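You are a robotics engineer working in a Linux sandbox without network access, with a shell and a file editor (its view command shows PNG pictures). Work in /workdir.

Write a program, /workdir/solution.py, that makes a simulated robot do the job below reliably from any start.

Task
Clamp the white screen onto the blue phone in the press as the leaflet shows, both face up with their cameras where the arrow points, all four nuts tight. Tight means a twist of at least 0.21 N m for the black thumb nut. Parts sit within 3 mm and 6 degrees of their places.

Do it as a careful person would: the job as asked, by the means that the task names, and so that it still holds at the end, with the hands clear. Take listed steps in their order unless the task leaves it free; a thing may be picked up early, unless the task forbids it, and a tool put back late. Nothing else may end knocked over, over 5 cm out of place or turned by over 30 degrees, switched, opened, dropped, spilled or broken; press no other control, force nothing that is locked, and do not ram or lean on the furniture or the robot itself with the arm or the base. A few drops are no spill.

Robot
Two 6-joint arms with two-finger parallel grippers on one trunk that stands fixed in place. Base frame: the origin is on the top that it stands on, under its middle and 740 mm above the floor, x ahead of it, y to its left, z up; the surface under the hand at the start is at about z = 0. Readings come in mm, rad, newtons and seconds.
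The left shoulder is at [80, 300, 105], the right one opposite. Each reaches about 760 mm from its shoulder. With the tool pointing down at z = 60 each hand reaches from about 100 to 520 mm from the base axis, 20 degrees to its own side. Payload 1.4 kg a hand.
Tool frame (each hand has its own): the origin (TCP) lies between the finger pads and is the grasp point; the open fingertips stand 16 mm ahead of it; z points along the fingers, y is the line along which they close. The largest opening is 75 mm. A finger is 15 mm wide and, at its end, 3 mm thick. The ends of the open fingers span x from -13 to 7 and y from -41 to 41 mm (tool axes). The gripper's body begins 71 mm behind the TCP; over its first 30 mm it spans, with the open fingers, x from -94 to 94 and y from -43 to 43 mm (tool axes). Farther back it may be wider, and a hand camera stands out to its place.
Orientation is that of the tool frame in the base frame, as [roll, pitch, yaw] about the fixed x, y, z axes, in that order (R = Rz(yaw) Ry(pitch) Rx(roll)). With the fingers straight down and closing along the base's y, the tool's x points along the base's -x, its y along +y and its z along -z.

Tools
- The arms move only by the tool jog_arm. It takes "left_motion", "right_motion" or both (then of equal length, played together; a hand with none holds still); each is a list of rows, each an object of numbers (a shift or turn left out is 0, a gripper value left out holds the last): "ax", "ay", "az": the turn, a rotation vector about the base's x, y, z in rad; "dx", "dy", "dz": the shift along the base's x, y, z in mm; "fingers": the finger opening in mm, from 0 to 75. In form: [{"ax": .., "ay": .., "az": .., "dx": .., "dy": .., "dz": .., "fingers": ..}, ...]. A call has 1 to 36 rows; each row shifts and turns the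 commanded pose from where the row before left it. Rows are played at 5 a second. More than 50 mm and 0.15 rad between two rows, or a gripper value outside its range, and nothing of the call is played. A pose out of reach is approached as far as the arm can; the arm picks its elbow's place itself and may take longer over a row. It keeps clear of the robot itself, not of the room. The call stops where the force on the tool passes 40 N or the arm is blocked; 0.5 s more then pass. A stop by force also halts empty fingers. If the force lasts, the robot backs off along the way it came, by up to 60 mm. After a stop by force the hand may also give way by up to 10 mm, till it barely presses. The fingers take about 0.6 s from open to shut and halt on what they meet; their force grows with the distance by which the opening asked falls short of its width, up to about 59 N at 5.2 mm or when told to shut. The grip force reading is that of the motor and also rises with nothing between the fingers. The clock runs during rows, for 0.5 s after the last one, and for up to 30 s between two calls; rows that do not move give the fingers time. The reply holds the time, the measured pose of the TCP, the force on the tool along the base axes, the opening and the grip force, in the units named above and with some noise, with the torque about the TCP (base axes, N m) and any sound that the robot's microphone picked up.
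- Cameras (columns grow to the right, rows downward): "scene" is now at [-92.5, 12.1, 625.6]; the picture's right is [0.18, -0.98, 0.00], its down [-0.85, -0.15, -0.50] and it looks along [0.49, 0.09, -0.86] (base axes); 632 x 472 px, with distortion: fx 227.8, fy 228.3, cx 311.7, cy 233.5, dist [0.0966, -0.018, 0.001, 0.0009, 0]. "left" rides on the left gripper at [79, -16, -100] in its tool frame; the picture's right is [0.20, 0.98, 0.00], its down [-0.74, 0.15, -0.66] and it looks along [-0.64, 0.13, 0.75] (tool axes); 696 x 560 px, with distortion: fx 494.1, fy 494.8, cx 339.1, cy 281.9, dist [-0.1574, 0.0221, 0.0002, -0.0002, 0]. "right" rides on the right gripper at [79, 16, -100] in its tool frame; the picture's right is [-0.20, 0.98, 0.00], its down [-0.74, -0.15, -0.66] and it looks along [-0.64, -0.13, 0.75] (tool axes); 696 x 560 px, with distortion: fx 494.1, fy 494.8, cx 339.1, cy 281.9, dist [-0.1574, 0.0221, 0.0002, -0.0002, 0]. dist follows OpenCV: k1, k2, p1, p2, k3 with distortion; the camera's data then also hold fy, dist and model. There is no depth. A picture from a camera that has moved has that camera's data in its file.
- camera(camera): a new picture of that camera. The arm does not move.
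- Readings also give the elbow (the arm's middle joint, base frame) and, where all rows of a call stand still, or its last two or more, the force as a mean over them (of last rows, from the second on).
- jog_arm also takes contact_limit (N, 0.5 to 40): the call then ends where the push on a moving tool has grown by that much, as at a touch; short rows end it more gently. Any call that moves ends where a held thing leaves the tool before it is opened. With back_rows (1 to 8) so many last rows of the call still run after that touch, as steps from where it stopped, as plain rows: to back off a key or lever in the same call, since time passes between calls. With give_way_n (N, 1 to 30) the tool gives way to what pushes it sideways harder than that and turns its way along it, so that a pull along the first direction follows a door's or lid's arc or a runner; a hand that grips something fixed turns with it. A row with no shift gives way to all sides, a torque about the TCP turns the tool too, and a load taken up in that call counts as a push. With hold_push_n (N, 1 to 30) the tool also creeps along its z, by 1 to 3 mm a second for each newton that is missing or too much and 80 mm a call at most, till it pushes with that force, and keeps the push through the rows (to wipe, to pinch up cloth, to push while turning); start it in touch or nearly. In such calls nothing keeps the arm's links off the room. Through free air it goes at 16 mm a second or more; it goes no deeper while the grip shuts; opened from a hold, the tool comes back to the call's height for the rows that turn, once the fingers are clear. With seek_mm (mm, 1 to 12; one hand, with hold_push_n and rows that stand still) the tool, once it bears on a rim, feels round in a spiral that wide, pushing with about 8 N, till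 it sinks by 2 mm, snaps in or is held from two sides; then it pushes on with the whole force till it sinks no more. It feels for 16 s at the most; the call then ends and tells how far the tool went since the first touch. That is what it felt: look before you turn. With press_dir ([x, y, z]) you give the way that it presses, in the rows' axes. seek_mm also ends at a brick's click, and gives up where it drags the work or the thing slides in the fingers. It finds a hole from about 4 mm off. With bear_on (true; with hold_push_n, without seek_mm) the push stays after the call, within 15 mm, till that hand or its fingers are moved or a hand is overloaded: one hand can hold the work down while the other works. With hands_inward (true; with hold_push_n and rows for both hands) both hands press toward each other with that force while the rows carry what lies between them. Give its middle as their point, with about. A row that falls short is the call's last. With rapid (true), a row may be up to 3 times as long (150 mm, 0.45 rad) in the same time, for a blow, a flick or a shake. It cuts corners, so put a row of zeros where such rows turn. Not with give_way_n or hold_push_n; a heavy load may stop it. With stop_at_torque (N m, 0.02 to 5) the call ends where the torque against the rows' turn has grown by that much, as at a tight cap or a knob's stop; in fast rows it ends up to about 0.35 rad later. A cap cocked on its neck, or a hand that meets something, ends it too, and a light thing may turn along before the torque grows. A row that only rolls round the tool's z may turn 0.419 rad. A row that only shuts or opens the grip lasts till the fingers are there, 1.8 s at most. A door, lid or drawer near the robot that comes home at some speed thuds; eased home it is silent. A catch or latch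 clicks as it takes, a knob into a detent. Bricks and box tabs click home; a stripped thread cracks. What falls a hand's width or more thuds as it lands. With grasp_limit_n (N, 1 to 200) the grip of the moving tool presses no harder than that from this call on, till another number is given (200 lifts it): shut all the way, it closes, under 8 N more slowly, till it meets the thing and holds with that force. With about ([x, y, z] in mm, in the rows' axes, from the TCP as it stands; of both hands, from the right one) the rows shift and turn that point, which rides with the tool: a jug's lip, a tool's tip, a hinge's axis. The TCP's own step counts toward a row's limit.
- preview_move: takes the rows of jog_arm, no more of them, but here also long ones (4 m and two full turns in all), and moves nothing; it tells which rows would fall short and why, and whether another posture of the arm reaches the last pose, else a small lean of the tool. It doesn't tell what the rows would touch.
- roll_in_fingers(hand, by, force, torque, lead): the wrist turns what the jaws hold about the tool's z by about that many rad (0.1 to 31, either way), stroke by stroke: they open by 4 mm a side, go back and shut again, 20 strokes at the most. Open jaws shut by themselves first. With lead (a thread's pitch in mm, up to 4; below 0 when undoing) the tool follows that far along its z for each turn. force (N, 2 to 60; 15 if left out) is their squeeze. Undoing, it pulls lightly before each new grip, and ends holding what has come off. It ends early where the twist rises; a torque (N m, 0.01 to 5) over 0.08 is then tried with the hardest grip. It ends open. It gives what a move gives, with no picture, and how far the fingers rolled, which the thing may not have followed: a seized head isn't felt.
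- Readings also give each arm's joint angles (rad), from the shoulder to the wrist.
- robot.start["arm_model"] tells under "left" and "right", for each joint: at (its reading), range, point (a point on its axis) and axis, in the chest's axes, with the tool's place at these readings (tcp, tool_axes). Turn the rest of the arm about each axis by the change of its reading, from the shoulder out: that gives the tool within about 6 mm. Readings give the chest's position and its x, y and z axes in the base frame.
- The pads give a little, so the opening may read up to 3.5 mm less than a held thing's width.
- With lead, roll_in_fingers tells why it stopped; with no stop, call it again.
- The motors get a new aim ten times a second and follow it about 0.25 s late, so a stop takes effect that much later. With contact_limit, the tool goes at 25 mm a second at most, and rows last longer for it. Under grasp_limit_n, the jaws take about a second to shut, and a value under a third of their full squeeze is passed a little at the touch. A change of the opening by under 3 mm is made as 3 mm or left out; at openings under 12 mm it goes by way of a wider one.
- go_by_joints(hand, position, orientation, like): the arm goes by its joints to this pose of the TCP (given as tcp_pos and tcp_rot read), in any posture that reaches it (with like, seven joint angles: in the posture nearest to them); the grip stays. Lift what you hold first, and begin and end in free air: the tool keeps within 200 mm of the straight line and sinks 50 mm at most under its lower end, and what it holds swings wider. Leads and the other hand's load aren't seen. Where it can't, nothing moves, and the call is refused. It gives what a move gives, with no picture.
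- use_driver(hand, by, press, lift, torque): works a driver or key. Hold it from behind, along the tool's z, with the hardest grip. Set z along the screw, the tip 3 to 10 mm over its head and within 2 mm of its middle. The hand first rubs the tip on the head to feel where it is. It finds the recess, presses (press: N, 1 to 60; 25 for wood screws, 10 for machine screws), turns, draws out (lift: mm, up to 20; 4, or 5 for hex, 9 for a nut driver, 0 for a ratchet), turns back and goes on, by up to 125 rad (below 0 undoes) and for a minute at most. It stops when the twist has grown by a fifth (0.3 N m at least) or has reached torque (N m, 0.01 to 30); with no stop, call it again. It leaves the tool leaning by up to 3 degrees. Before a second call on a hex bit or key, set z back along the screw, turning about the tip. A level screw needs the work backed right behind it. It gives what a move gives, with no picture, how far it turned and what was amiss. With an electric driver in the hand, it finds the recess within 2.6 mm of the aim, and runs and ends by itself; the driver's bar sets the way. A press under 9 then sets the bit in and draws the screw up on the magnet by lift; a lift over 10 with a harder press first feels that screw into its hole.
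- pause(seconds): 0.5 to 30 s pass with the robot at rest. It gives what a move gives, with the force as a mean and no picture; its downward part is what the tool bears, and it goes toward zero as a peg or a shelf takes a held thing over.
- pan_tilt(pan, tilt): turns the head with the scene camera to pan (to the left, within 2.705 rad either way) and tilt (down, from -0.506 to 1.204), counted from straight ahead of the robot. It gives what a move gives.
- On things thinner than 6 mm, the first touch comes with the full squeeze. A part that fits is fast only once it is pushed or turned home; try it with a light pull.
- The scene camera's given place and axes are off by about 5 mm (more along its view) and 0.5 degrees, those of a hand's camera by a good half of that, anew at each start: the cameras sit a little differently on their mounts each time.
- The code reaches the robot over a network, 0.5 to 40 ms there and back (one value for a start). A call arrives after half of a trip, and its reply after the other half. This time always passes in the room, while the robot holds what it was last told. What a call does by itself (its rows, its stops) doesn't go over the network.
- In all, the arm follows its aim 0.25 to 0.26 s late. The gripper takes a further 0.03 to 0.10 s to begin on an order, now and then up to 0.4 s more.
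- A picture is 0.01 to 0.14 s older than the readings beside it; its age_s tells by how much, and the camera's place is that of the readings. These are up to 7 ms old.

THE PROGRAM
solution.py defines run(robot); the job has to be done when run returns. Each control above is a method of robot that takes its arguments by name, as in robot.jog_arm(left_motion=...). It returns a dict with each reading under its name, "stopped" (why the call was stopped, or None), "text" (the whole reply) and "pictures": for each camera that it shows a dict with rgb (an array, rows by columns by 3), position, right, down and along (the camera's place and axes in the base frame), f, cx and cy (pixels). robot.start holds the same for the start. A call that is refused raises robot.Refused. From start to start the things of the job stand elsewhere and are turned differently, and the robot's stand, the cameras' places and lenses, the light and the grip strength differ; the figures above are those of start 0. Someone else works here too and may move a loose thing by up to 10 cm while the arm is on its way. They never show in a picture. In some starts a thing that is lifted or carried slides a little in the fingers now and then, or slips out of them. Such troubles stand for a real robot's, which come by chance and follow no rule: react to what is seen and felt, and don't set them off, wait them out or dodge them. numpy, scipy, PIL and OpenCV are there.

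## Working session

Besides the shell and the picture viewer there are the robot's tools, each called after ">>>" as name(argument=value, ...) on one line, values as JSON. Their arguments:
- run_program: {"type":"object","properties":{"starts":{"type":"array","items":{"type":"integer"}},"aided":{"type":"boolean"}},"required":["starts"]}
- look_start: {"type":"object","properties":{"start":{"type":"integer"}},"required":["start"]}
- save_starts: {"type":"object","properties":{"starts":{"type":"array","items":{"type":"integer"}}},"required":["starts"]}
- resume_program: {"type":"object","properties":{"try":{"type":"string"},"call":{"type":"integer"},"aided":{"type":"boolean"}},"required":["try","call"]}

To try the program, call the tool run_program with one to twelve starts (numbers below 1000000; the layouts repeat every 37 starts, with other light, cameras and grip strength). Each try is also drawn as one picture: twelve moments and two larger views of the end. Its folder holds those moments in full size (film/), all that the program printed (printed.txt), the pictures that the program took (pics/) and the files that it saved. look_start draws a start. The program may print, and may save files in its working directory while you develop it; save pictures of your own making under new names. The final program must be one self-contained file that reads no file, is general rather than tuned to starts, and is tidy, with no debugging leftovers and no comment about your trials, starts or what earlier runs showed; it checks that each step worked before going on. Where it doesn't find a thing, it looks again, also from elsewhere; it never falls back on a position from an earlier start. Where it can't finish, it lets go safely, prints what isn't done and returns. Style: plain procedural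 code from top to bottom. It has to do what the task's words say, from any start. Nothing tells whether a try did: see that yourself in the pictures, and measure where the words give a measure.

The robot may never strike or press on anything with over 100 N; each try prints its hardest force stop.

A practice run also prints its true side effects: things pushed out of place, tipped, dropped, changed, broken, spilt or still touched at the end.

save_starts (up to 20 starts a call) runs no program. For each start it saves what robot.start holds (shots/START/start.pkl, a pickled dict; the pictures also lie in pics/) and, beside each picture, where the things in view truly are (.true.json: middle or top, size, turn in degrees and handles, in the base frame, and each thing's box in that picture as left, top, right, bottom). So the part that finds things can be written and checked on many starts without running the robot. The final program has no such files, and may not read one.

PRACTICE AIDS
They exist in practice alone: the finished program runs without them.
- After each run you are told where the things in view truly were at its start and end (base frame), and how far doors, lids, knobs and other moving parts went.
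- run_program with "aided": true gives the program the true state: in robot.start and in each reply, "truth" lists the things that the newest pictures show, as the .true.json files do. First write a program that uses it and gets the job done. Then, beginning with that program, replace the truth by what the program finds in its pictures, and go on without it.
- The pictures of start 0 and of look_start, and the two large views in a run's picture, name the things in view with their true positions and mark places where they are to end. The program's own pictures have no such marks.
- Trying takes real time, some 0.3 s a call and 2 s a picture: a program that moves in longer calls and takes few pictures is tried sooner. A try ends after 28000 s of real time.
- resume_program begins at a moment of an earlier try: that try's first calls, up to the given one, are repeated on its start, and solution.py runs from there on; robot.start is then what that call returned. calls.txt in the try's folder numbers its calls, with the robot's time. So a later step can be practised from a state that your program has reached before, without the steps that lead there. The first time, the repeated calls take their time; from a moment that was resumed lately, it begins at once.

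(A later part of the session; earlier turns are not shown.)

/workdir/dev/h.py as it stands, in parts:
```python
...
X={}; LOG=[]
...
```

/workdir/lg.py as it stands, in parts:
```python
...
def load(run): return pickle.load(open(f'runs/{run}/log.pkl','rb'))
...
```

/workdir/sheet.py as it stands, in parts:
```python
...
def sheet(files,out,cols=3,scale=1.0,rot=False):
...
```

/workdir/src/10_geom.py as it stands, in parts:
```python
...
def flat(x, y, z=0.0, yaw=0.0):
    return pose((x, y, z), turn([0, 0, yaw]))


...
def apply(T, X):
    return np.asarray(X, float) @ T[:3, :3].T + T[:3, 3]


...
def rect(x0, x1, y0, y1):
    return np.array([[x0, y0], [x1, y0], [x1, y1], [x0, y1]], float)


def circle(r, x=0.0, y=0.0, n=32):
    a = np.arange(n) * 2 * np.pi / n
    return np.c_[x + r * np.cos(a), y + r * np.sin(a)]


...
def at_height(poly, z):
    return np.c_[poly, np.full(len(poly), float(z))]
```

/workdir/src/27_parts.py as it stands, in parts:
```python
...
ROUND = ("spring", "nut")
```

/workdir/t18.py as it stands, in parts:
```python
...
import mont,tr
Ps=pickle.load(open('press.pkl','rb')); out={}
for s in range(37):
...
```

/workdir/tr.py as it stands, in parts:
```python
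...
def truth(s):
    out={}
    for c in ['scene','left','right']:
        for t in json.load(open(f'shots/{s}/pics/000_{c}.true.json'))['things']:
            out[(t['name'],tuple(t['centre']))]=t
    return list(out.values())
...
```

```bash
cd /workdir && cat src/50_motion.py src/55_see.py
```

```text
# ---------------------------------------------------------------- moving


def other_hand(hand):
    return HANDS[hand == "left"]


def reading_of(hand):
    reply = S["reply"]
    return pose(reply[hand + "_tcp_pos"], Rotation.from_euler("xyz", reply[hand + "_tcp_rot"]).as_matrix())


def tool_of(hand):
    return corrected(hand, reading_of(hand))


def joints_now(hand):
    return joints_of(hand, tool_of(hand))


def gap_of(hand):
    return S["reply"][hand + "_finger_gap"]


def way_between(A, B):
    """The shift and the turn, about the base's axes, that take A to B."""
    return np.r_[B[:3, 3] - A[:3, 3], turn_of(B[:3, :3] @ A[:3, :3].T)]


def moved_by(T, way):
    return pose(T[:3, 3] + way[:3], turn(way[3:]) @ T[:3, :3])


def move(hand, poses, fingers=None, step=45.0, rest=1, **options):
    """Takes the tool through the poses; gives why it stopped, or None. S["aim"] follows the commanded pose."""
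    steps, aim = [], S["aim"][hand]
    for T in poses:
        way = way_between(aim, as_read(hand, T))
        count = int(max(np.linalg.norm(way[:3]) / step, np.linalg.norm(way[3:]) / 0.145)) + 1
        steps += [way / count] * count
        aim = moved_by(aim, way)
    steps += [np.zeros(6)] * rest
    grip = {} if fingers is None else {"fingers": float(fingers)}
    rows = [dict(zip(("dx", "dy", "dz", "ax", "ay", "az"), map(float, way)), **grip) for way in steps]
    for first in range(0, len(rows), 36):
        reply = S["reply"] = S["robot"].jog_arm(**{hand + "_motion": rows[first:first + 36]}, **options)
        if reply["stopped"] or "out of reach" in reply["text"]:
            S["aim"][hand] = reading_of(hand)
            return reply["stopped"] or "out of reach"
    S["aim"][hand] = aim
    return None


def allow_for_lag(hand):
    """In free air, takes up what the tool lacks of its aim, so that the next move makes up for it."""
    way = way_between(S["aim"][hand], reading_of(hand))
    usual = np.r_[1.5, 1.5, 1.5, 0.008, 0.008, 0.008]
    S["aim"][hand] = moved_by(S["aim"][hand], way - 0.65 * np.clip(way, -usual, usual))


def settle(hand, T, within, tries=6, fingers=None):
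    """Brings the tool to T in free air, again and again until it is that near; tells whether nothing stopped it."""
    for _ in range(tries):
        if move(hand, [T], fingers):
            return False
        allow_for_lag(hand)
        miss = way_between(tool_of(hand), T)
        if np.linalg.norm(miss * (1, 1, 0.5, 50, 50, 70)) < within:
            break
    return True


def set_fingers(hand, gap, squeeze=None, rest=3):
    limit = {} if squeeze is None else {"grasp_limit_n": squeeze}
    return move(hand, [], gap, rest=rest, **limit)


def travel(hand, T, fingers=None):
    """Takes the tool to T round all obstacles, with the other arm parked; tells whether it got there."""
    if S["parked"][hand]:
        park(other_hand(hand))
    S["parked"][hand] = False
    path = route(hand, joints_of(hand, T), gap_of(hand) if fingers is None else max(fingers, gap_of(hand)))
    return path is not None and follow(hand, path, fingers)


def follow(hand, path, fingers=None):
    poses, kept = tool_for(hand, path), [tool_of(hand)]
    for T, after in zip(poses, poses[1:]):
        way = way_between(kept[-1], after)
        if np.linalg.norm(way[:3]) > 42 or np.linalg.norm(way[3:]) > 0.135:
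            kept.append(T)
    stopped = move(hand, kept[1:] + [poses[-1]], fingers)
    allow_for_lag(hand)
    return not stopped


def park(hand):
    """Folds the arm up on its own side."""
    if not S["parked"][hand]:
        path = route(hand, np.array([-0.1, -0.25, 1.9, 0.9, np.pi / 2, 0]), gap_of(hand))
        S["parked"][hand] = path is not None and follow(hand, path)
    return S["parked"][hand]

# ---------------------------------------------------------------- looking


def view_of(picture):
    axes = np.array([picture["right"], picture["down"], picture["along"]]).T
    return dict(img=cv2.GaussianBlur(picture["rgb"].astype(np.float32), (0, 0), 0.7), f=picture["f"], fy=picture["fy"],
                cx=picture["cx"], cy=picture["cy"], dist=np.array(picture["dist"], float),
                cam=pose(picture["position"], Rotation.from_matrix(axes).as_matrix()),
                free=np.ones(picture["rgb"].shape[:2], np.uint8))


def snap(camera):
    return view_of(S["robot"].camera(camera=camera)["pictures"][camera])


def with_grey_table(view, camera):
    if camera not in S["table"]:
        S["table"][camera] = table_colour(view)
    view["img"] *= (150 / S["table"][camera]).astype(np.float32)
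    return view


def paint_out(view, mask, points):
    """Clears the convex hull of these points in a mask."""
    X = apply(inv(view["cam"]), points)
    X = np.linspace(X[:, None], X[None], 7).reshape(-1, 3)
    X = X[X[:, 2] > 0.55 * np.linalg.norm(X[:, :2], axis=1)]
    if len(X) > 2:
        cv2.fillConvexPoly(mask, cv2.convexHull(np.round(project(view, X)).astype(np.int32)), 0)


def corners_of(T, low, high):
    return apply(T, [(x, y, z) for x in (low[0], high[0]) for y in (low[1], high[1]) for z in (low[2], high[2])])


def paint_out_balls(view, balls):
    X = apply(inv(view["cam"]), balls[:, :3])
    for centre, radius in zip(X, balls[:, 3]):
        if centre[2] > radius:
            ring = circle(radius * 1.15 + 3, n=12) @ unit([np.cross(centre, (0, 1, 0)), np.cross(centre, np.cross(centre, (0, 1, 0)))])
            cv2.fillConvexPoly(view["free"], cv2.convexHull(np.round(project(view, centre + ring)).astype(np.int32)), 0)


def paint_out_arms(view, own=None):
    for hand in HANDS:
        balls = arm_balls(hand, joints_now(hand)[None], gripper_balls(hand, gap_of(hand)))[0]
        foot = S["arm"][hand]["shoulder"][0]
        paint_out_balls(view, np.vstack([balls[:2] if hand == own else balls, [(*foot[:2], z, 46) for z in (30, 70, 110, 150)]]))
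        paint_out(view, view["free"], corners_of(pose(foot * (1, 1, 0)), (-42, -106, 0), (42, 106, 12)))
    paint_out_balls(view, np.array([(0, 0, 5, 50)] + [(0, 0, z, 24) for z in range(30, 450, 20)]))


def look(hand):
    view = snap(hand)
    view.update(hand=hand, reading=reading_of(hand), cam=tool_of(hand) @ S["mount"][hand])
    view["free"] = free_of_gripper(view, S["mount"][hand], gap_of(hand))
    paint_out_arms(view, hand)
    return with_grey_table(view, hand)


def look_from_head():
    view = snap("scene")
    paint_out_arms(view)
    return with_grey_table(view, "scene")


def measure_mount(hand):
    """Finds how the camera sits on the gripper from the outlines of the fingers."""
    nominal = nominal_mount(hand)
    G = carried(inv(pose(nominal[:3, 3])))
    info, T = G.T @ spread(2.5, 2.5, 3.5, 0.25, 0.25, 0.25) @ G, np.eye(4)
    for k, gap in enumerate((75, 50, 25)):
        set_fingers(hand, gap)
        view, model, mean = snap(hand), finger_model(gap_of(hand)), T
        view["cam"], view["free"][440:] = nominal, 0
        if k == 0:
            T = fit(view, model, slid_to_edges(view, model, T, 28)[1], info, (12, 8, 6, 4), mean=mean)["T"]
        found = fit(view, model, T, info, (3, 2, 2), mean=mean)
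        T, info = found["T"], info + found["info"]
    S["mount"][hand] = inv(T) @ nominal
    return found["match"] > 0.5


def in_the_way(leaving=None):
    """The models and poses of all that may hide a part."""
    return [(PRESS, press_pose())] + [(KINDS[p["kind"]]["model"], p["T"]) for p in S["parts"] if p is not leaving]


def table_mask(view):
    """The pixels in which a loose part may show."""
    mask = view["free"].copy()
    paint_out(view, mask, corners_of(S["leaflet"] @ LEAFLET_FACE, (-216, -4, -1), (216, 310, 6)))
    for part in S["parts"]:
        kind = KINDS[part["kind"]]
        if part["placed"] or part is S["held"]:
            paint_out(view, mask, corners_of(part["T"], kind["low"] - 2, kind["high"] + 2))
    return mask


def on_bench(X):
    x, y = np.abs(apply(inv(press_pose()), np.c_[np.atleast_2d(X)[:, :2], np.zeros(len(np.atleast_2d(X)))]).T[:2])
    return (x < WALLS[0] - 10) & (y < WALLS[1] - 10)


def footprint(view, kind, T):
    """The pixels that a part covers."""
    mask = np.ones_like(view["free"])
    model = KINDS[kind]["model"]
    if kind == "stop":
        for low, high in (((-7, -7, 0), (8, 8, 14)), ((-21, -6, 0), (0, 3, 13)), ((-6, -21, 0), (3, 0, 13))):
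            paint_out(view, mask, corners_of(T, low, high))
    else:
        cv2.fillConvexPoly(mask, cv2.convexHull(np.round(pixels_of(view, apply(T, model["X"]))).astype(np.int32)), 0)
    return 1 - mask


# Per kind: the height and the areas of its patch of colour, and the patch's place along the part's x.
PATCHES = {"plate": (5, 5000, 30000, 0), "pad": (8, 2500, 12000, 0), "screen": (10, 2000, 7500, -2),
           "phone": (14, 1200, 4000, -15), "nut": (7, 350, 4000, 0), "stop": (7, 300, 4000, 0), "spring": (7, 120, 1500, 0)}


def guesses_for(kind, blob):
    """Poses that a part may have where this patch of colour is, and how far it may be off them."""
    x, y = blob["at"]
    if kind in ("phone", "screen"):
        height, _, _, offset = PATCHES[kind]
        rolls = [pose((0, 0, 0), turn([np.radians(a), 0, 0])) for a in (0, -16, 16)]
        return ([flat(x, y, height, blob["yaw"] + a) @ roll @ pose((-offset, 0, -KINDS[kind]["high"][2]))
                 for a in (0, np.pi) for roll in rolls], spread(20, 20, 10, 15, 6, 15))
    if kind == "stop":
        return ([flat(x, y, 0, a) @ flat(3.5, 3.5) for a in np.arange(24) * np.pi / 12], spread(15, 15, 2.5, 0.7, 0.7, 15))
    if kind in ROUND:
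        return [flat(x, y)], spread(15, 15, 2.5, 0.7, 0.7, 0.5)
    return [flat(x, y, 0, blob["yaw"] + np.radians(a)) for a in (0, -8, 8, -20, 20)], spread(40, 40, 4, 1.5, 1.5, 15)


def fit_blob(view, kind, blob, mask):
    guesses, prior = guesses_for(kind, blob)
    scale = view["f"] / np.linalg.norm(np.r_[blob["at"], 0] - view["cam"][:3, 3])
    small = KINDS[kind]["count"] > 1
    shift = int(np.clip(scale * (max(blob["size"][0] / 2 - 12, 4) if small else 30), 6, 70))
    reaches = (6, 4, 3, 2, 2) if small else (14, 9, 6, 4, 3, 2, 2)
    found = best_fit(view, KINDS[kind]["model"], guesses, prior, shift, reaches, [(PRESS, press_pose())], keep=3 if small else 5)
    if found["match"] < 0.6:
        return None
    i = visible_edges(view, KINDS[kind]["model"], found["T"])[0]
    whole = dict(view, free=np.ones((3000, 3000), np.uint8), cx=view["cx"] + 1000, cy=view["cy"] + 1000)
    shown = len(i) / len(visible_edges(whole, KINDS[kind]["model"], found["T"])[0])
    covered = footprint(view, kind, found["T"])
    filled = mask[(covered > 0) & (view["free"] > 0)].mean() if kind not in ("phone", "screen") else 1
    if shown < (0.8 if small else 0.55) or filled < (0.7 if small else 0.6):
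        return None
    return dict(found, kind=kind, covered=covered, distance=view["f"] / scale)


def spot_parts(view, kinds):
    """The loose parts of these kinds that a hand's picture shows."""
    allowed, spotted = table_mask(view), []
    masks = {colour: coloured(view, colour) for colour in ("dark", "red", "yellow", "green")}
    for group in (["plate"], ["phone", "screen"], ["pad"], ["nut", "stop"], ["nut", "stop"], ["spring"], ["spring"]):
        if not set(group) & set(kinds) and KINDS[group[0]]["count"] > 1:
            continue
        mask = masks[KINDS[group[0]]["colour"]]
        height, least, most = PATCHES[group[0]][0], min(PATCHES[k][1] for k in group), max(PATCHES[k][2] for k in group)
        patches = cv2.morphologyEx(mask * allowed, cv2.MORPH_OPEN, np.ones((3, 3), np.uint8))
        for blob in blobs(view, patches, height, least, most):
            sight = np.r_[blob["at"], 0] - view["cam"][:3, 3]
            if not on_bench(blob["at"]) or np.linalg.norm(sight) > 600 or not mask_at(allowed | ~patches, blob["pixel"]):
                continue
            fits = [fit_blob(view, kind, blob, mask) for kind in group if PATCHES[kind][1] < blob["area"] < PATCHES[kind][2]]
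            best = max(filter(None, fits), key=lambda f: f["match"], default=None)
            if best and allowed[best["covered"] > 0].mean() > 0.4:
                spotted.append(best)
                allowed = allowed * (1 - cv2.dilate(best["covered"], np.ones((7, 7), np.uint8)))
                if best["kind"] == "plate":
                    paint_out(view, allowed, corners_of(best["T"], (-17, -17, 0), (17, 17, 36)))
    return [found for found in spotted if found["kind"] in kinds]
```

```bash
cd /workdir && cat dev/h.py dev/e2.py dv.py lg.py sheet.py tr.py cal.py; ls runs; ls runs/009_start0 | head; cat shots/0/pics/*scene*.true.json | head -c 3500
```

```text
import pickle,time
np.set_printoptions(precision=2,suppress=True,linewidth=200)
X={}; LOG=[]
def xinit(robot):
    X['robot']=robot; X['last']=robot.start; X['arm']={h:arm_of(robot.start,h) for h in HANDS} if 'arm_model' in robot.start else None
    X['cmd']={h:xtool(h) for h in HANDS}
def xtool(h): return pose(X['last'][h+'_tcp_pos'],Rotation.from_euler('xyz',X['last'][h+'_tcp_rot']).as_matrix())
def xjog(h,rows,**k):
    r=X['robot'].jog_arm(**{h+'_motion':rows},**k); X['last']=r; return r
def xrows(A,B,step=40,astep=0.14,fingers=None,hold=1):
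    d=np.r_[B[:3,3]-A[:3,3],turn_of(B[:3,:3]@A[:3,:3].T)]
    n=max(1,int(np.ceil(max(np.linalg.norm(d[:3])/step,np.linalg.norm(d[3:])/astep))))
    rows=[dict(zip(('dx','dy','dz','ax','ay','az'),[float(x) for x in d/n])) for i in range(n)]+[{'dx':0.} for i in range(hold)]
    if fingers is not None:
        for r in rows: r['fingers']=float(fingers)
    return rows
def xmv(h,T,fingers=None,step=40,**k):
    r=xjog(h,xrows(X['cmd'][h],T,step=step,fingers=fingers),**k); X['cmd'][h]=T
    if 'out of reach' in r['text'] or r['stopped']:
        print('SHORT',T[:3,3],xtool(h)[:3,3],[l for l in r['text'].split('\n') if 'reach' in l],r['stopped']); X['cmd'][h]=xtool(h)
    return r
def xsnap(c,name=''):
    r=X['robot'].camera(camera=c)
    LOG.append(dict(name=name,cam=c,reply=r,cmd=dict(X['cmd']),last={k:v for k,v in X['last'].items() if k!='pictures'}))
    return r['pictures'][c]
def xdump(): pickle.dump(LOG,open('log.pkl','wb'))
def xview(p):
    R=np.array([p['right'],p['down'],p['along']]).T; U,_,V=np.linalg.svd(R); im=p['rgb']
    return dict(rgb=im,img=cv2.GaussianBlur(im.astype(np.float32),(0,0),0.7),f=p['f'],fy=p['fy'],cx=p['cx'],cy=p['cy'],dist=np.array(p['dist'],float),cam=pose(p['position'],U@V),free=np.ones(im.shape[:2],np.uint8))
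def xpath_ok(h,A,B):
    d=np.r_[B[:3,3]-A[:3,3],turn_of(B[:3,:3]@A[:3,:3].T)]
    Ts=np.array([pose(A[:3,3]+t*d[:3],turn(t*d[3:])@A[:3,:3]) for t in np.linspace(0,1,20)])
    q=joints_for(X["arm"][h],Ts); m=leeway(h,q)
    return m[1:].min()>0.03 and np.abs(np.diff(q,axis=0)).max()<0.5
def run(robot):
    xinit(robot); rng=np.random.default_rng(1); h='left'; a=X['arm'][h]
    T0=pose((320,60,100),aimed(-0.3)); xmv(h,T0); q0=joints_for(a,T0)[0]
    def cq(q,hold=1):
        T=tool_at(a,q); xjog(h,xrows(X['cmd'][h],T,hold=hold)); X['cmd'][h]=T
        return joints_for(a,xtool(h))[0]
    for k in range(4):
        print('wait',np.degrees(cq(q0,5)-q0))
    out=[]
    for d in np.r_[np.arange(0,1.5,.15),np.arange(1.5,-1.5,-.15),np.arange(-1.5,0.1,.15)]:
        q=cq(q0+np.radians(d)); print('%.2f'%d,np.degrees(q-q0),X['last']['left_wrist_force'])
    print('naive')
    for t in range(4):
        G=pose(T0[:3,3]+rng.uniform(-30,30,3)*(1,1,.5),aimed(rng.uniform(-.8,.3))); xmv(h,G); C=G
        for k in range(6):
            T=xtool(h); d=np.r_[G[:3,3]-T[:3,3],turn_of(G[:3,:3]@T[:3,:3].T)]; print(t,k,d[:3],np.degrees(d[3:]))
            C=pose(C[:3,3]+d[:3],turn(d[3:])@C[:3,:3]); xmv(h,C)
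    print('dither')
    for t in range(6):
        G=pose(T0[:3,3]+rng.uniform(-30,30,3)*(1,1,.5),aimed(rng.uniform(-.8,.3))); xmv(h,G); qg=joints_for(a,G)[0]
        T=xtool(h); print(t,'before',T[:3,3]-G[:3,3],np.degrees(joints_for(a,T)[0]-qg))
        rows=[]; C=G
        for k,amp in enumerate(np.linspace(1.4,0,12 if t<3 else 24)):
            N=tool_at(a,qg+np.radians(amp)*(-1)**k*np.array([.6,.7,-1,1,1,1])); rows+=xrows(C,N,hold=0); C=N
        xjog(h,rows); X['cmd'][h]=C
        T=xtool(h); print(t,'after ',T[:3,3]-G[:3,3],np.degrees(joints_for(a,T)[0]-qg))
import glob,json,pickle,sys,time
for f in sorted(glob.glob('/workdir/src/[0-9]*.py')):
    exec(compile(open(f).read(),f,'exec'))
from sheet import sheet
np.set_printoptions(precision=2,suppress=True,linewidth=200)
def rawview(p):
    R=np.array([p['right'],p['down'],p['along']]).T; U,_,V=np.linalg.svd(R)
    im=p['rgb']
    return dict(rgb=im,img=cv2.GaussianBlur(im.astype(np.float32),(0,0),0.7),f=p['f'],fy=p['fy'],cx=p['cx'],cy=p['cy'],dist=np.array(p['dist'],float),cam=pose(p['position'],U@V),free=np.ones(im.shape[:2],np.uint8))
def fileview(path):
    p=json.load(open(path+'.json')); p['rgb']=cv2.imread(path+'.png')[:,:,::-1].copy(); return rawview(p)
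def overlay(view,items,s=2,gamma=0.7,crop=None,reach=3,rot=True):
    im=(255*(view['rgb'][:,:,::-1]/255.)**gamma).astype(np.uint8)
    im=cv2.resize(im,None,fx=s,fy=s,interpolation=cv2.INTER_CUBIC)
    for it in items:
        model,T=it[:2]
        i,uv,n,c,w=visible_edges(view,model,T,it[2] if len(it)>2 else ())
        if not len(i): continue
        o,t=find_edges(view,uv,n,c,reach)
        for u,oo,tt in zip(uv,o,t):
            col=(0,255,0) if abs(oo)<0.5 and tt>0.3 else (0,255,255) if abs(oo)<1 and tt>0.3 else (255,0,0) if tt<=0.3 else (0,0,255)
            cv2.circle(im,(int(((u[0]+.5)*s-.5)*16),int(((u[1]+.5)*s-.5)*16)),14,col,-1,cv2.LINE_AA,4)
    if crop is not None:
        x,y,r=[int(v*s) for v in crop]; im=np.pad(im,((r,r),(r,r),(0,0)))[max(y,0):y+2*r,max(x,0):x+2*r]
    return im[::-1,::-1].copy() if rot else im
def mount_fit(views,h,gaps):
    M=nominal_mount(h); T=None
    c=M[:3,3]; A=np.eye(6); A[:3,3:]=-np.array([[0,-c[2],c[1]],[c[2],0,-c[0]],[-c[1],c[0],0]])
    info=A.T@spread(2.5,2.5,3.5,0.25,0.25,0.25)@A; mean=np.eye(4)
    for v,g in zip(views,gaps):
        v=dict(v); v['cam']=M; v['free']=np.ones_like(v['free']); v['free'][440:]=0
        m=finger_model(g)
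        if T is None:
            sc,T=slid_to_edges(v,m,np.eye(4),28); T=fit(v,m,T,info,(12,8,6,4),mean=mean)['T']
        r=fit(v,m,T,info,(3,2,2),mean=mean); T=mean=r['T']; info=info+r['info']
    return inv(T)@M
def toolpose(last,h): return pose(last[h+'_tcp_pos'],Rotation.from_euler('xyz',last[h+'_tcp_rot']).as_matrix())
def balanced(v,tab=None):
    tab=table_colour(v) if tab is None else tab
    v['img']=(v['img']*(150/tab)).astype(np.float32); v['tab']=tab; return v
def setup(s,L=None,M=None):
    import mont
    st=mont.load(s); S['arm']={h:arm_of(st,h) for h in HANDS}
    v=balanced(rawview(st['pictures']['scene'])); begin_filter(find_press(v)['T']); S['tab']={}
    if M is None:
        from lg import pic
        M={}
        for h in HANDS:
            ls=[l for l in L if l['name']=='fing' and l['cam']==h][:5]
            M[h]=mount_fit([rawview(pic(l)) for l in ls],h,[l['last'][h+'_finger_gap'] for l in ls])
    S['mount']=M
def handview(p,h,last=None,gap=75.1):
    v=rawview(p) if isinstance(p,dict) else fileview(p); M=S['mount'][h]
    T=toolpose(last,h) if last else v['cam']@inv(S['given'][h])
    if last: gap=last[h+'_finger_gap']; S.setdefault('given',{})[h]=inv(T)@v['cam']
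    v.update(hand=h,reading=T,cam=corrected(h,T)@M); v['free']=free_of_gripper(v,M,gap)
    if h not in S['tab']: S['tab'][h]=table_colour(v)
    return balanced(v,S['tab'][h])
def topdown(v,T,z,a,b,s=6):
    g=np.stack(np.meshgrid(np.arange(-a,a,1/s),-np.arange(-b,b,1/s)),-1); uv=pixels_of(v,apply(T,np.dstack([g,np.full(g.shape[:2],z)]))).astype(np.float32)
    im=cv2.remap(v['rgb'][:,:,::-1].copy(),uv,None,cv2.INTER_CUBIC)
    for x in range(-int(a//10)*10,int(a),10): cv2.line(im,(int((x+a)*s),0),(int((x+a)*s),8 if x else 20),(0,255,255))
    for y in range(-int(b//10)*10,int(b),10): cv2.line(im,(0,int((b-y)*s)),(8 if y else 20,int((b-y)*s)),(0,255,255))
    return im
def state0(s,last=None):
    import mont
    S.update(pickle.load(open(f'S{s}.pkl','rb'))); S['parts']=[]; S['held']=None; S['leaflet']=pickle.load(open('leaf.pkl','rb'))[s]
def fullview(l):
    S['reply']=l['last']; v=handview(l['reply']['pictures'][l['cam']],l['cam'],l['last']); paint_out_arms(v,l['cam']); return v
import pickle,numpy as np,cv2
from sheet import sheet
def load(run): return pickle.load(open(f'runs/{run}/log.pkl','rb'))
def pic(l): return l['reply']['pictures'][l['cam']]
def bgr(l,gamma=1,tag=None):
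    im=pic(l)['rgb'][::-1,::-1,::-1].copy()
    if gamma!=1: im=(255*(im/255.)**gamma).astype(np.uint8)
    if tag is not None: cv2.putText(im,str(tag),(5,18),0,0.6,(0,255,255),2)
    return im
import sys,cv2,numpy as np,glob
def sheet(files,out,cols=3,scale=1.0,rot=False):
    ims=[]
    for f in files:
        im=cv2.imread(f) if isinstance(f,str) else f
        if rot: im=im[::-1,::-1].copy()
        if scale!=1: im=cv2.resize(im,None,fx=scale,fy=scale,interpolation=cv2.INTER_AREA if scale<1 else cv2.INTER_CUBIC)
        if isinstance(f,str): cv2.putText(im,f.split('/')[-1][:-4],(5,18),0,0.6,(0,255,255),2)
        ims.append(im)
    H=max(i.shape[0] for i in ims);W=max(i.shape[1] for i in ims)
    ims=[np.pad(i,((0,H-i.shape[0]),(0,W-i.shape[1]),(0,0))) for i in ims]
    while len(ims)%cols: ims.append(ims[0]*0)
    cv2.imwrite(out,np.vstack([np.hstack(ims[i:i+cols]) for i in range(0,len(ims),cols)]))
if __name__=='__main__':
    import argparse
    a=argparse.ArgumentParser();a.add_argument('files',nargs='+');a.add_argument('-o',default='v/s.png');a.add_argument('-c',type=int,default=3);a.add_argument('-s',type=float,default=1);a.add_argument('-r',action='store_true')
    a=a.parse_args(); sheet(a.files,a.o,a.c,a.s,a.r)
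import json,sys,glob
def truth(s):
    out={}
    for c in ['scene','left','right']:
        for t in json.load(open(f'shots/{s}/pics/000_{c}.true.json'))['things']:
            out[(t['name'],tuple(t['centre']))]=t
    return list(out.values())
if __name__=='__main__':
  for s in range(20):
    T=truth(s)
    print(s,len(T))
    names=sorted(set(t['name'] for t in T))
    for n in names:
        print('   ',n,[(*[int(x) for x in t['centre']],int(t['yaw']))+((t['tilt'],) if t.get('tilt') else ()) for t in T if t['name']==n], [t['size'] for t in T if t['name']==n][0] if s<3 or n not in ('corner stop','rubber spring','black thumb nut') else '')
from dv import *
import dv
def calibrate(builder,P,free,obs,poses,priors,iters=6,reaches=None,psig=None,verbose=True):
    """obs: list of (view,posekey,args[,others]); poses: key->T; priors: key->(mean,info)"""
    P=dict(P); P0=dict(P); keys=list(poses); nf=len(free)
    orig=dv.sample_count
    for it in range(iters):
        reach=(reaches or [6,4,3,2,2,2,2,2,2,2])[it]
        n=nf+6*len(keys); H=np.zeros((n,n)); b=np.zeros(n); cache={}; tot=[0,0,0]
        for o in obs:
            view,key,args=o[:3]
            if args not in cache:
                st=[]
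                def sc(l,s): st.append(orig(l,s)); return st[-1]
                dv.sample_count=sc; m=builder(P,*args); dv.sample_count=lambda l,s: st[0]
                D=[(builder({**P,k:P[k]+0.01},*args)['X']-m['X'])/0.01 for k in free]
                dv.sample_count=orig
                cache[args]=(m,D)
            m,D=cache[args]; T=poses[key]
            i,uv,nm,c,w=visible_edges(view,m,T,o[3] if len(o)>3 else ())
            if len(i)<8: continue
            off,tr=find_edges(view,uv,nm,c,reach)
            J=edge_rows(view,inv(view['cam'])@T,m['X'][i],nm)
            Jp=np.stack([(J[:,:3]*d[i]).sum(1) for d in D],1) if nf else np.zeros((len(i),0))
            ww=w*tr/(1+(off/max(0.6,reach/3))**2)**2
            k=keys.index(key); idx=np.r_[np.arange(nf),nf+6*k+np.arange(6)]
            A=np.c_[Jp,J]; H[np.ix_(idx,idx)]+=A.T@(A*ww[:,None]); b[idx]+=A.T@(ww*off)
            tot[0]+=(ww*off**2).sum(); tot[1]+=ww.sum(); tot[2]+=w.sum()
        for j,k in enumerate(free):
            s=(psig or {}).get(k,3.); H[j,j]+=1/s**2; b[j]+=(P0[k]-P[k])/s**2
        for k,key in enumerate(keys):
            mean,info=priors[key]; sl=slice(nf+6*k,nf+6*k+6)
            H[sl,sl]+=info; b[sl]+=info@step_of(inv(poses[key])@mean)
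        d=np.linalg.solve(H,b)
        for j,k in enumerate(free): P[k]+=d[j]
        for k,key in enumerate(keys): poses[key]=poses[key]@stepped(d[nf+6*k:nf+6*k+6])
        if verbose: print('it',it,'rms %.3f frac %.2f'%(np.sqrt(tot[0]/tot[1]),tot[1]/tot[2]))
    sd=np.sqrt(np.diag(np.linalg.inv(H)))[:nf]
    print(' '.join('%s=%.2f(%.2f)'%(k,P[k],s) for k,s in zip(free,sd)))
    return P
002_start1
004_start0
005_start0
006_start0
007_start0
008_start0
009_start0
009_start1
009_start2
009_start3
010_start1
calls.txt
film
film.png
log.pkl
pics
printed.txt
solution.py
{"time_s": 0.0, "things": [{"name": "corner stop", "centre": [557.0, 252.0, 7.0], "size": [29.0, 29.0, 14.0], "yaw": 171.0, "tilt": 0, "foot_top_z": [0.0, 14.0], "box": [276, 156, 284, 166]}, {"name": "corner stop", "centre": [176.0, 160.0, 7.0], "size": [29.0, 29.0, 14.0], "yaw": 20.0, "tilt": 0, "foot_top_z": [0.0, 14.0], "box": [274, 248, 285, 259]}, {"name": "corner stop", "centre": [358.0, 262.0, 7.0], "size": [29.0, 29.0, 14.0], "yaw": -137.0, "tilt": 0, "foot_top_z": [0.0, 14.0], "box": [259, 196, 269, 206]}, {"name": "corner stop", "centre": [170.0, -25.0, 7.0], "size": [29.0, 29.0, 14.0], "yaw": -74.0, "tilt": 0, "foot_top_z": [0.0, 14.0], "box": [335, 259, 347, 271]}, {"name": "blue phone body", "centre": [436.0, 255.0, 15.0], "size": [126.0, 59.0, 8.0], "yaw": -89.0, "tilt": 0, "foot_top_z": [11.0, 19.0], "box": [252, 174, 291, 192]}, {"name": "white screen", "centre": [440.0, 94.0, 12.0], "size": [126.0, 59.0, 2.0], "yaw": -95.0, "tilt": 0, "foot_top_z": [11.0, 13.0], "box": [297, 179, 335, 199]}, {"name": "yellow foam pad", "centre": [320.0, 432.0, 5.0], "size": [124.0, 57.0, 10.0], "yaw": -42.0, "tilt": 0, "foot_top_z": [0.0, 10.0], "box": [210, 188, 232, 211]}, {"name": "red press plate", "centre":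 [476.0, -317.0, 17.0], "size": [224.0, 96.0, 34.0], "yaw": -5.0, "tilt": 0, "foot_top_z": [0.0, 34.0], "box": [421, 170, 456, 229]}, {"name": "rubber spring", "centre": [173.0, 68.0, 6.0], "size": [19.0, 19.0, 12.0], "yaw": 103.0, "tilt": 0, "foot_top_z": [0.0, 12.0], "box": [306, 255, 313, 263]}, {"name": "rubber spring", "centre": [227.0, -330.0, 6.0], "size": [19.0, 19.0, 12.0], "yaw": -16.0, "tilt": 0, "foot_top_z": [0.0, 12.0], "box": [447, 262, 457, 270]}, {"name": "rubber spring", "centre": [318.0, -381.0, 6.0], "size": [19.0, 19.0, 12.0], "yaw": 92.0, "tilt": 0, "foot_top_z": [0.0, 12.0], "box": [463, 238, 472, 245]}, {"name": "rubber spring", "centre": [189.0, -194.0, 6.0], "size": [19.0, 19.0, 12.0], "yaw": 2.0, "tilt": 0, "foot_top_z": [0.0, 12.0], "box": [397, 266, 406, 274]}, {"name": "black thumb nut", "centre": [258.0, -209.0, 7.0], "size": [30.0, 30.0, 13.0], "yaw": -111.0, "tilt": 0, "foot_top_z": [0.0, 13.0], "box": [400, 243, 412, 254]}, {"name": "black thumb nut", "centre": [249.0, -8.0, 7.0], "size": [30.0, 30.0, 13.0], "yaw": 90.0, "tilt": 0, "foot_top_z": [0.0, 13.0], "box": [334, 236, 343, 246]}, {"name": "black thumb nut", "centre": [235.0, -109.0, 7.0], "size": [30.0, 30.0, 13.0], "yaw": -70.0, "tilt": 0, "foot_top_z": [0.0, 13.0], "box": [366, 245, 377, 256]}, {"name": "black thumb nut", "centre": [249.0, -274.0, 7.0], "size": [30.0, 30.0, 13.0], "yaw": 168.0, "tilt": 0, "foot_top_z": [0.0, 13.0], "box": [423, 250, 436, 261]}]}
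```

View /workdir/start0/pics/000_scene.png

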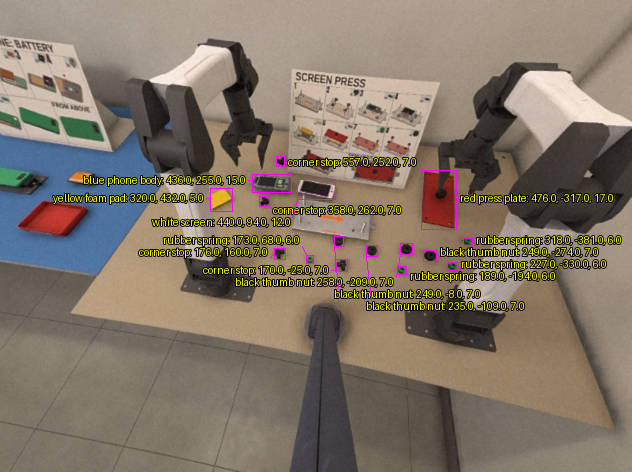

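```bash
cd /workdir && cat > map.py <<'E'
from dv import *
from tr import truth
P=pickle.load(open('press.pkl','rb')); LF=pickle.load(open('leaf.pkl','rb'))
print(type(P),len(P))
NAME={'corner stop':'stop','blue phone body':'phone','white screen':'screen','yellow foam pad':'pad','red press plate':'plate','rubber spring':'spring','black thumb nut':'nut'}
COL=dict(stop=(0,0,0),phone=(200,80,0),screen=(150,150,150),pad=(0,200,230),plate=(0,0,220),spring=(0,170,0),nut=(120,0,120))
def draw(s,k=0.32):
    im=np.full((int(800*k),int(1300*k),3),255,np.uint8)
    px=lambda X:np.round(np.c_[(650-X[:,1])*k,(720-X[:,0])*k]).astype(np.int32)
    T=P[s]
    cv2.polylines(im,[px(apply(T,at_height(rect(-120,120,-60,60),0)))],True,(90,90,90),1)
    cv2.polylines(im,[px(apply(T,at_height(rect(-610,610,-393,410),0)))],True,(200,200,200),1)
    cv2.polylines(im,[px(apply(LF[s],at_height(rect(-210,210,-96,44),0)))],True,(0,160,255),1)
    cv2.line(im,*map(tuple,px(apply(T,[(0,0,0),(100,0,0)]))),(0,140,255),2)
    for y in (300,-300):
        cv2.circle(im,tuple(px(np.array([[80,y]]))[0]),int(454*k),(220,220,180),1); cv2.circle(im,tuple(px(np.array([[80,y]]))[0]),int(45*k),(60,60,60),-1)
    cv2.circle(im,tuple(px(np.array([[0,0]]))[0]),int(40*k),(60,60,60),-1)
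    for t in truth(s):
        if t['name'] not in NAME: continue
        n=NAME[t['name']]; a,b=np.array(t['size'][:2])/2
        poly=circle(a) if n in ROUND else rect(-a,a,-b,b)
        cv2.fillPoly(im,[px(apply(flat(*t['centre'][:2],0,np.radians(t['yaw'])),at_height(poly,0)))],COL[n])
    cv2.putText(im,str(s),(3,15),0,0.5,(0,0,0),1)
    return im
if __name__=='__main__':
    sheet([draw(s) for s in range(int(sys.argv[1]),int(sys.argv[2]))],'v/s.png',4)
E
python3 map.py 0 20 && cp v/s.png v/m0.png && python3 map.py 20 37 && cp v/s.png v/m1.png
```

```text
<class 'dict'> 37
<class 'dict'> 37
```

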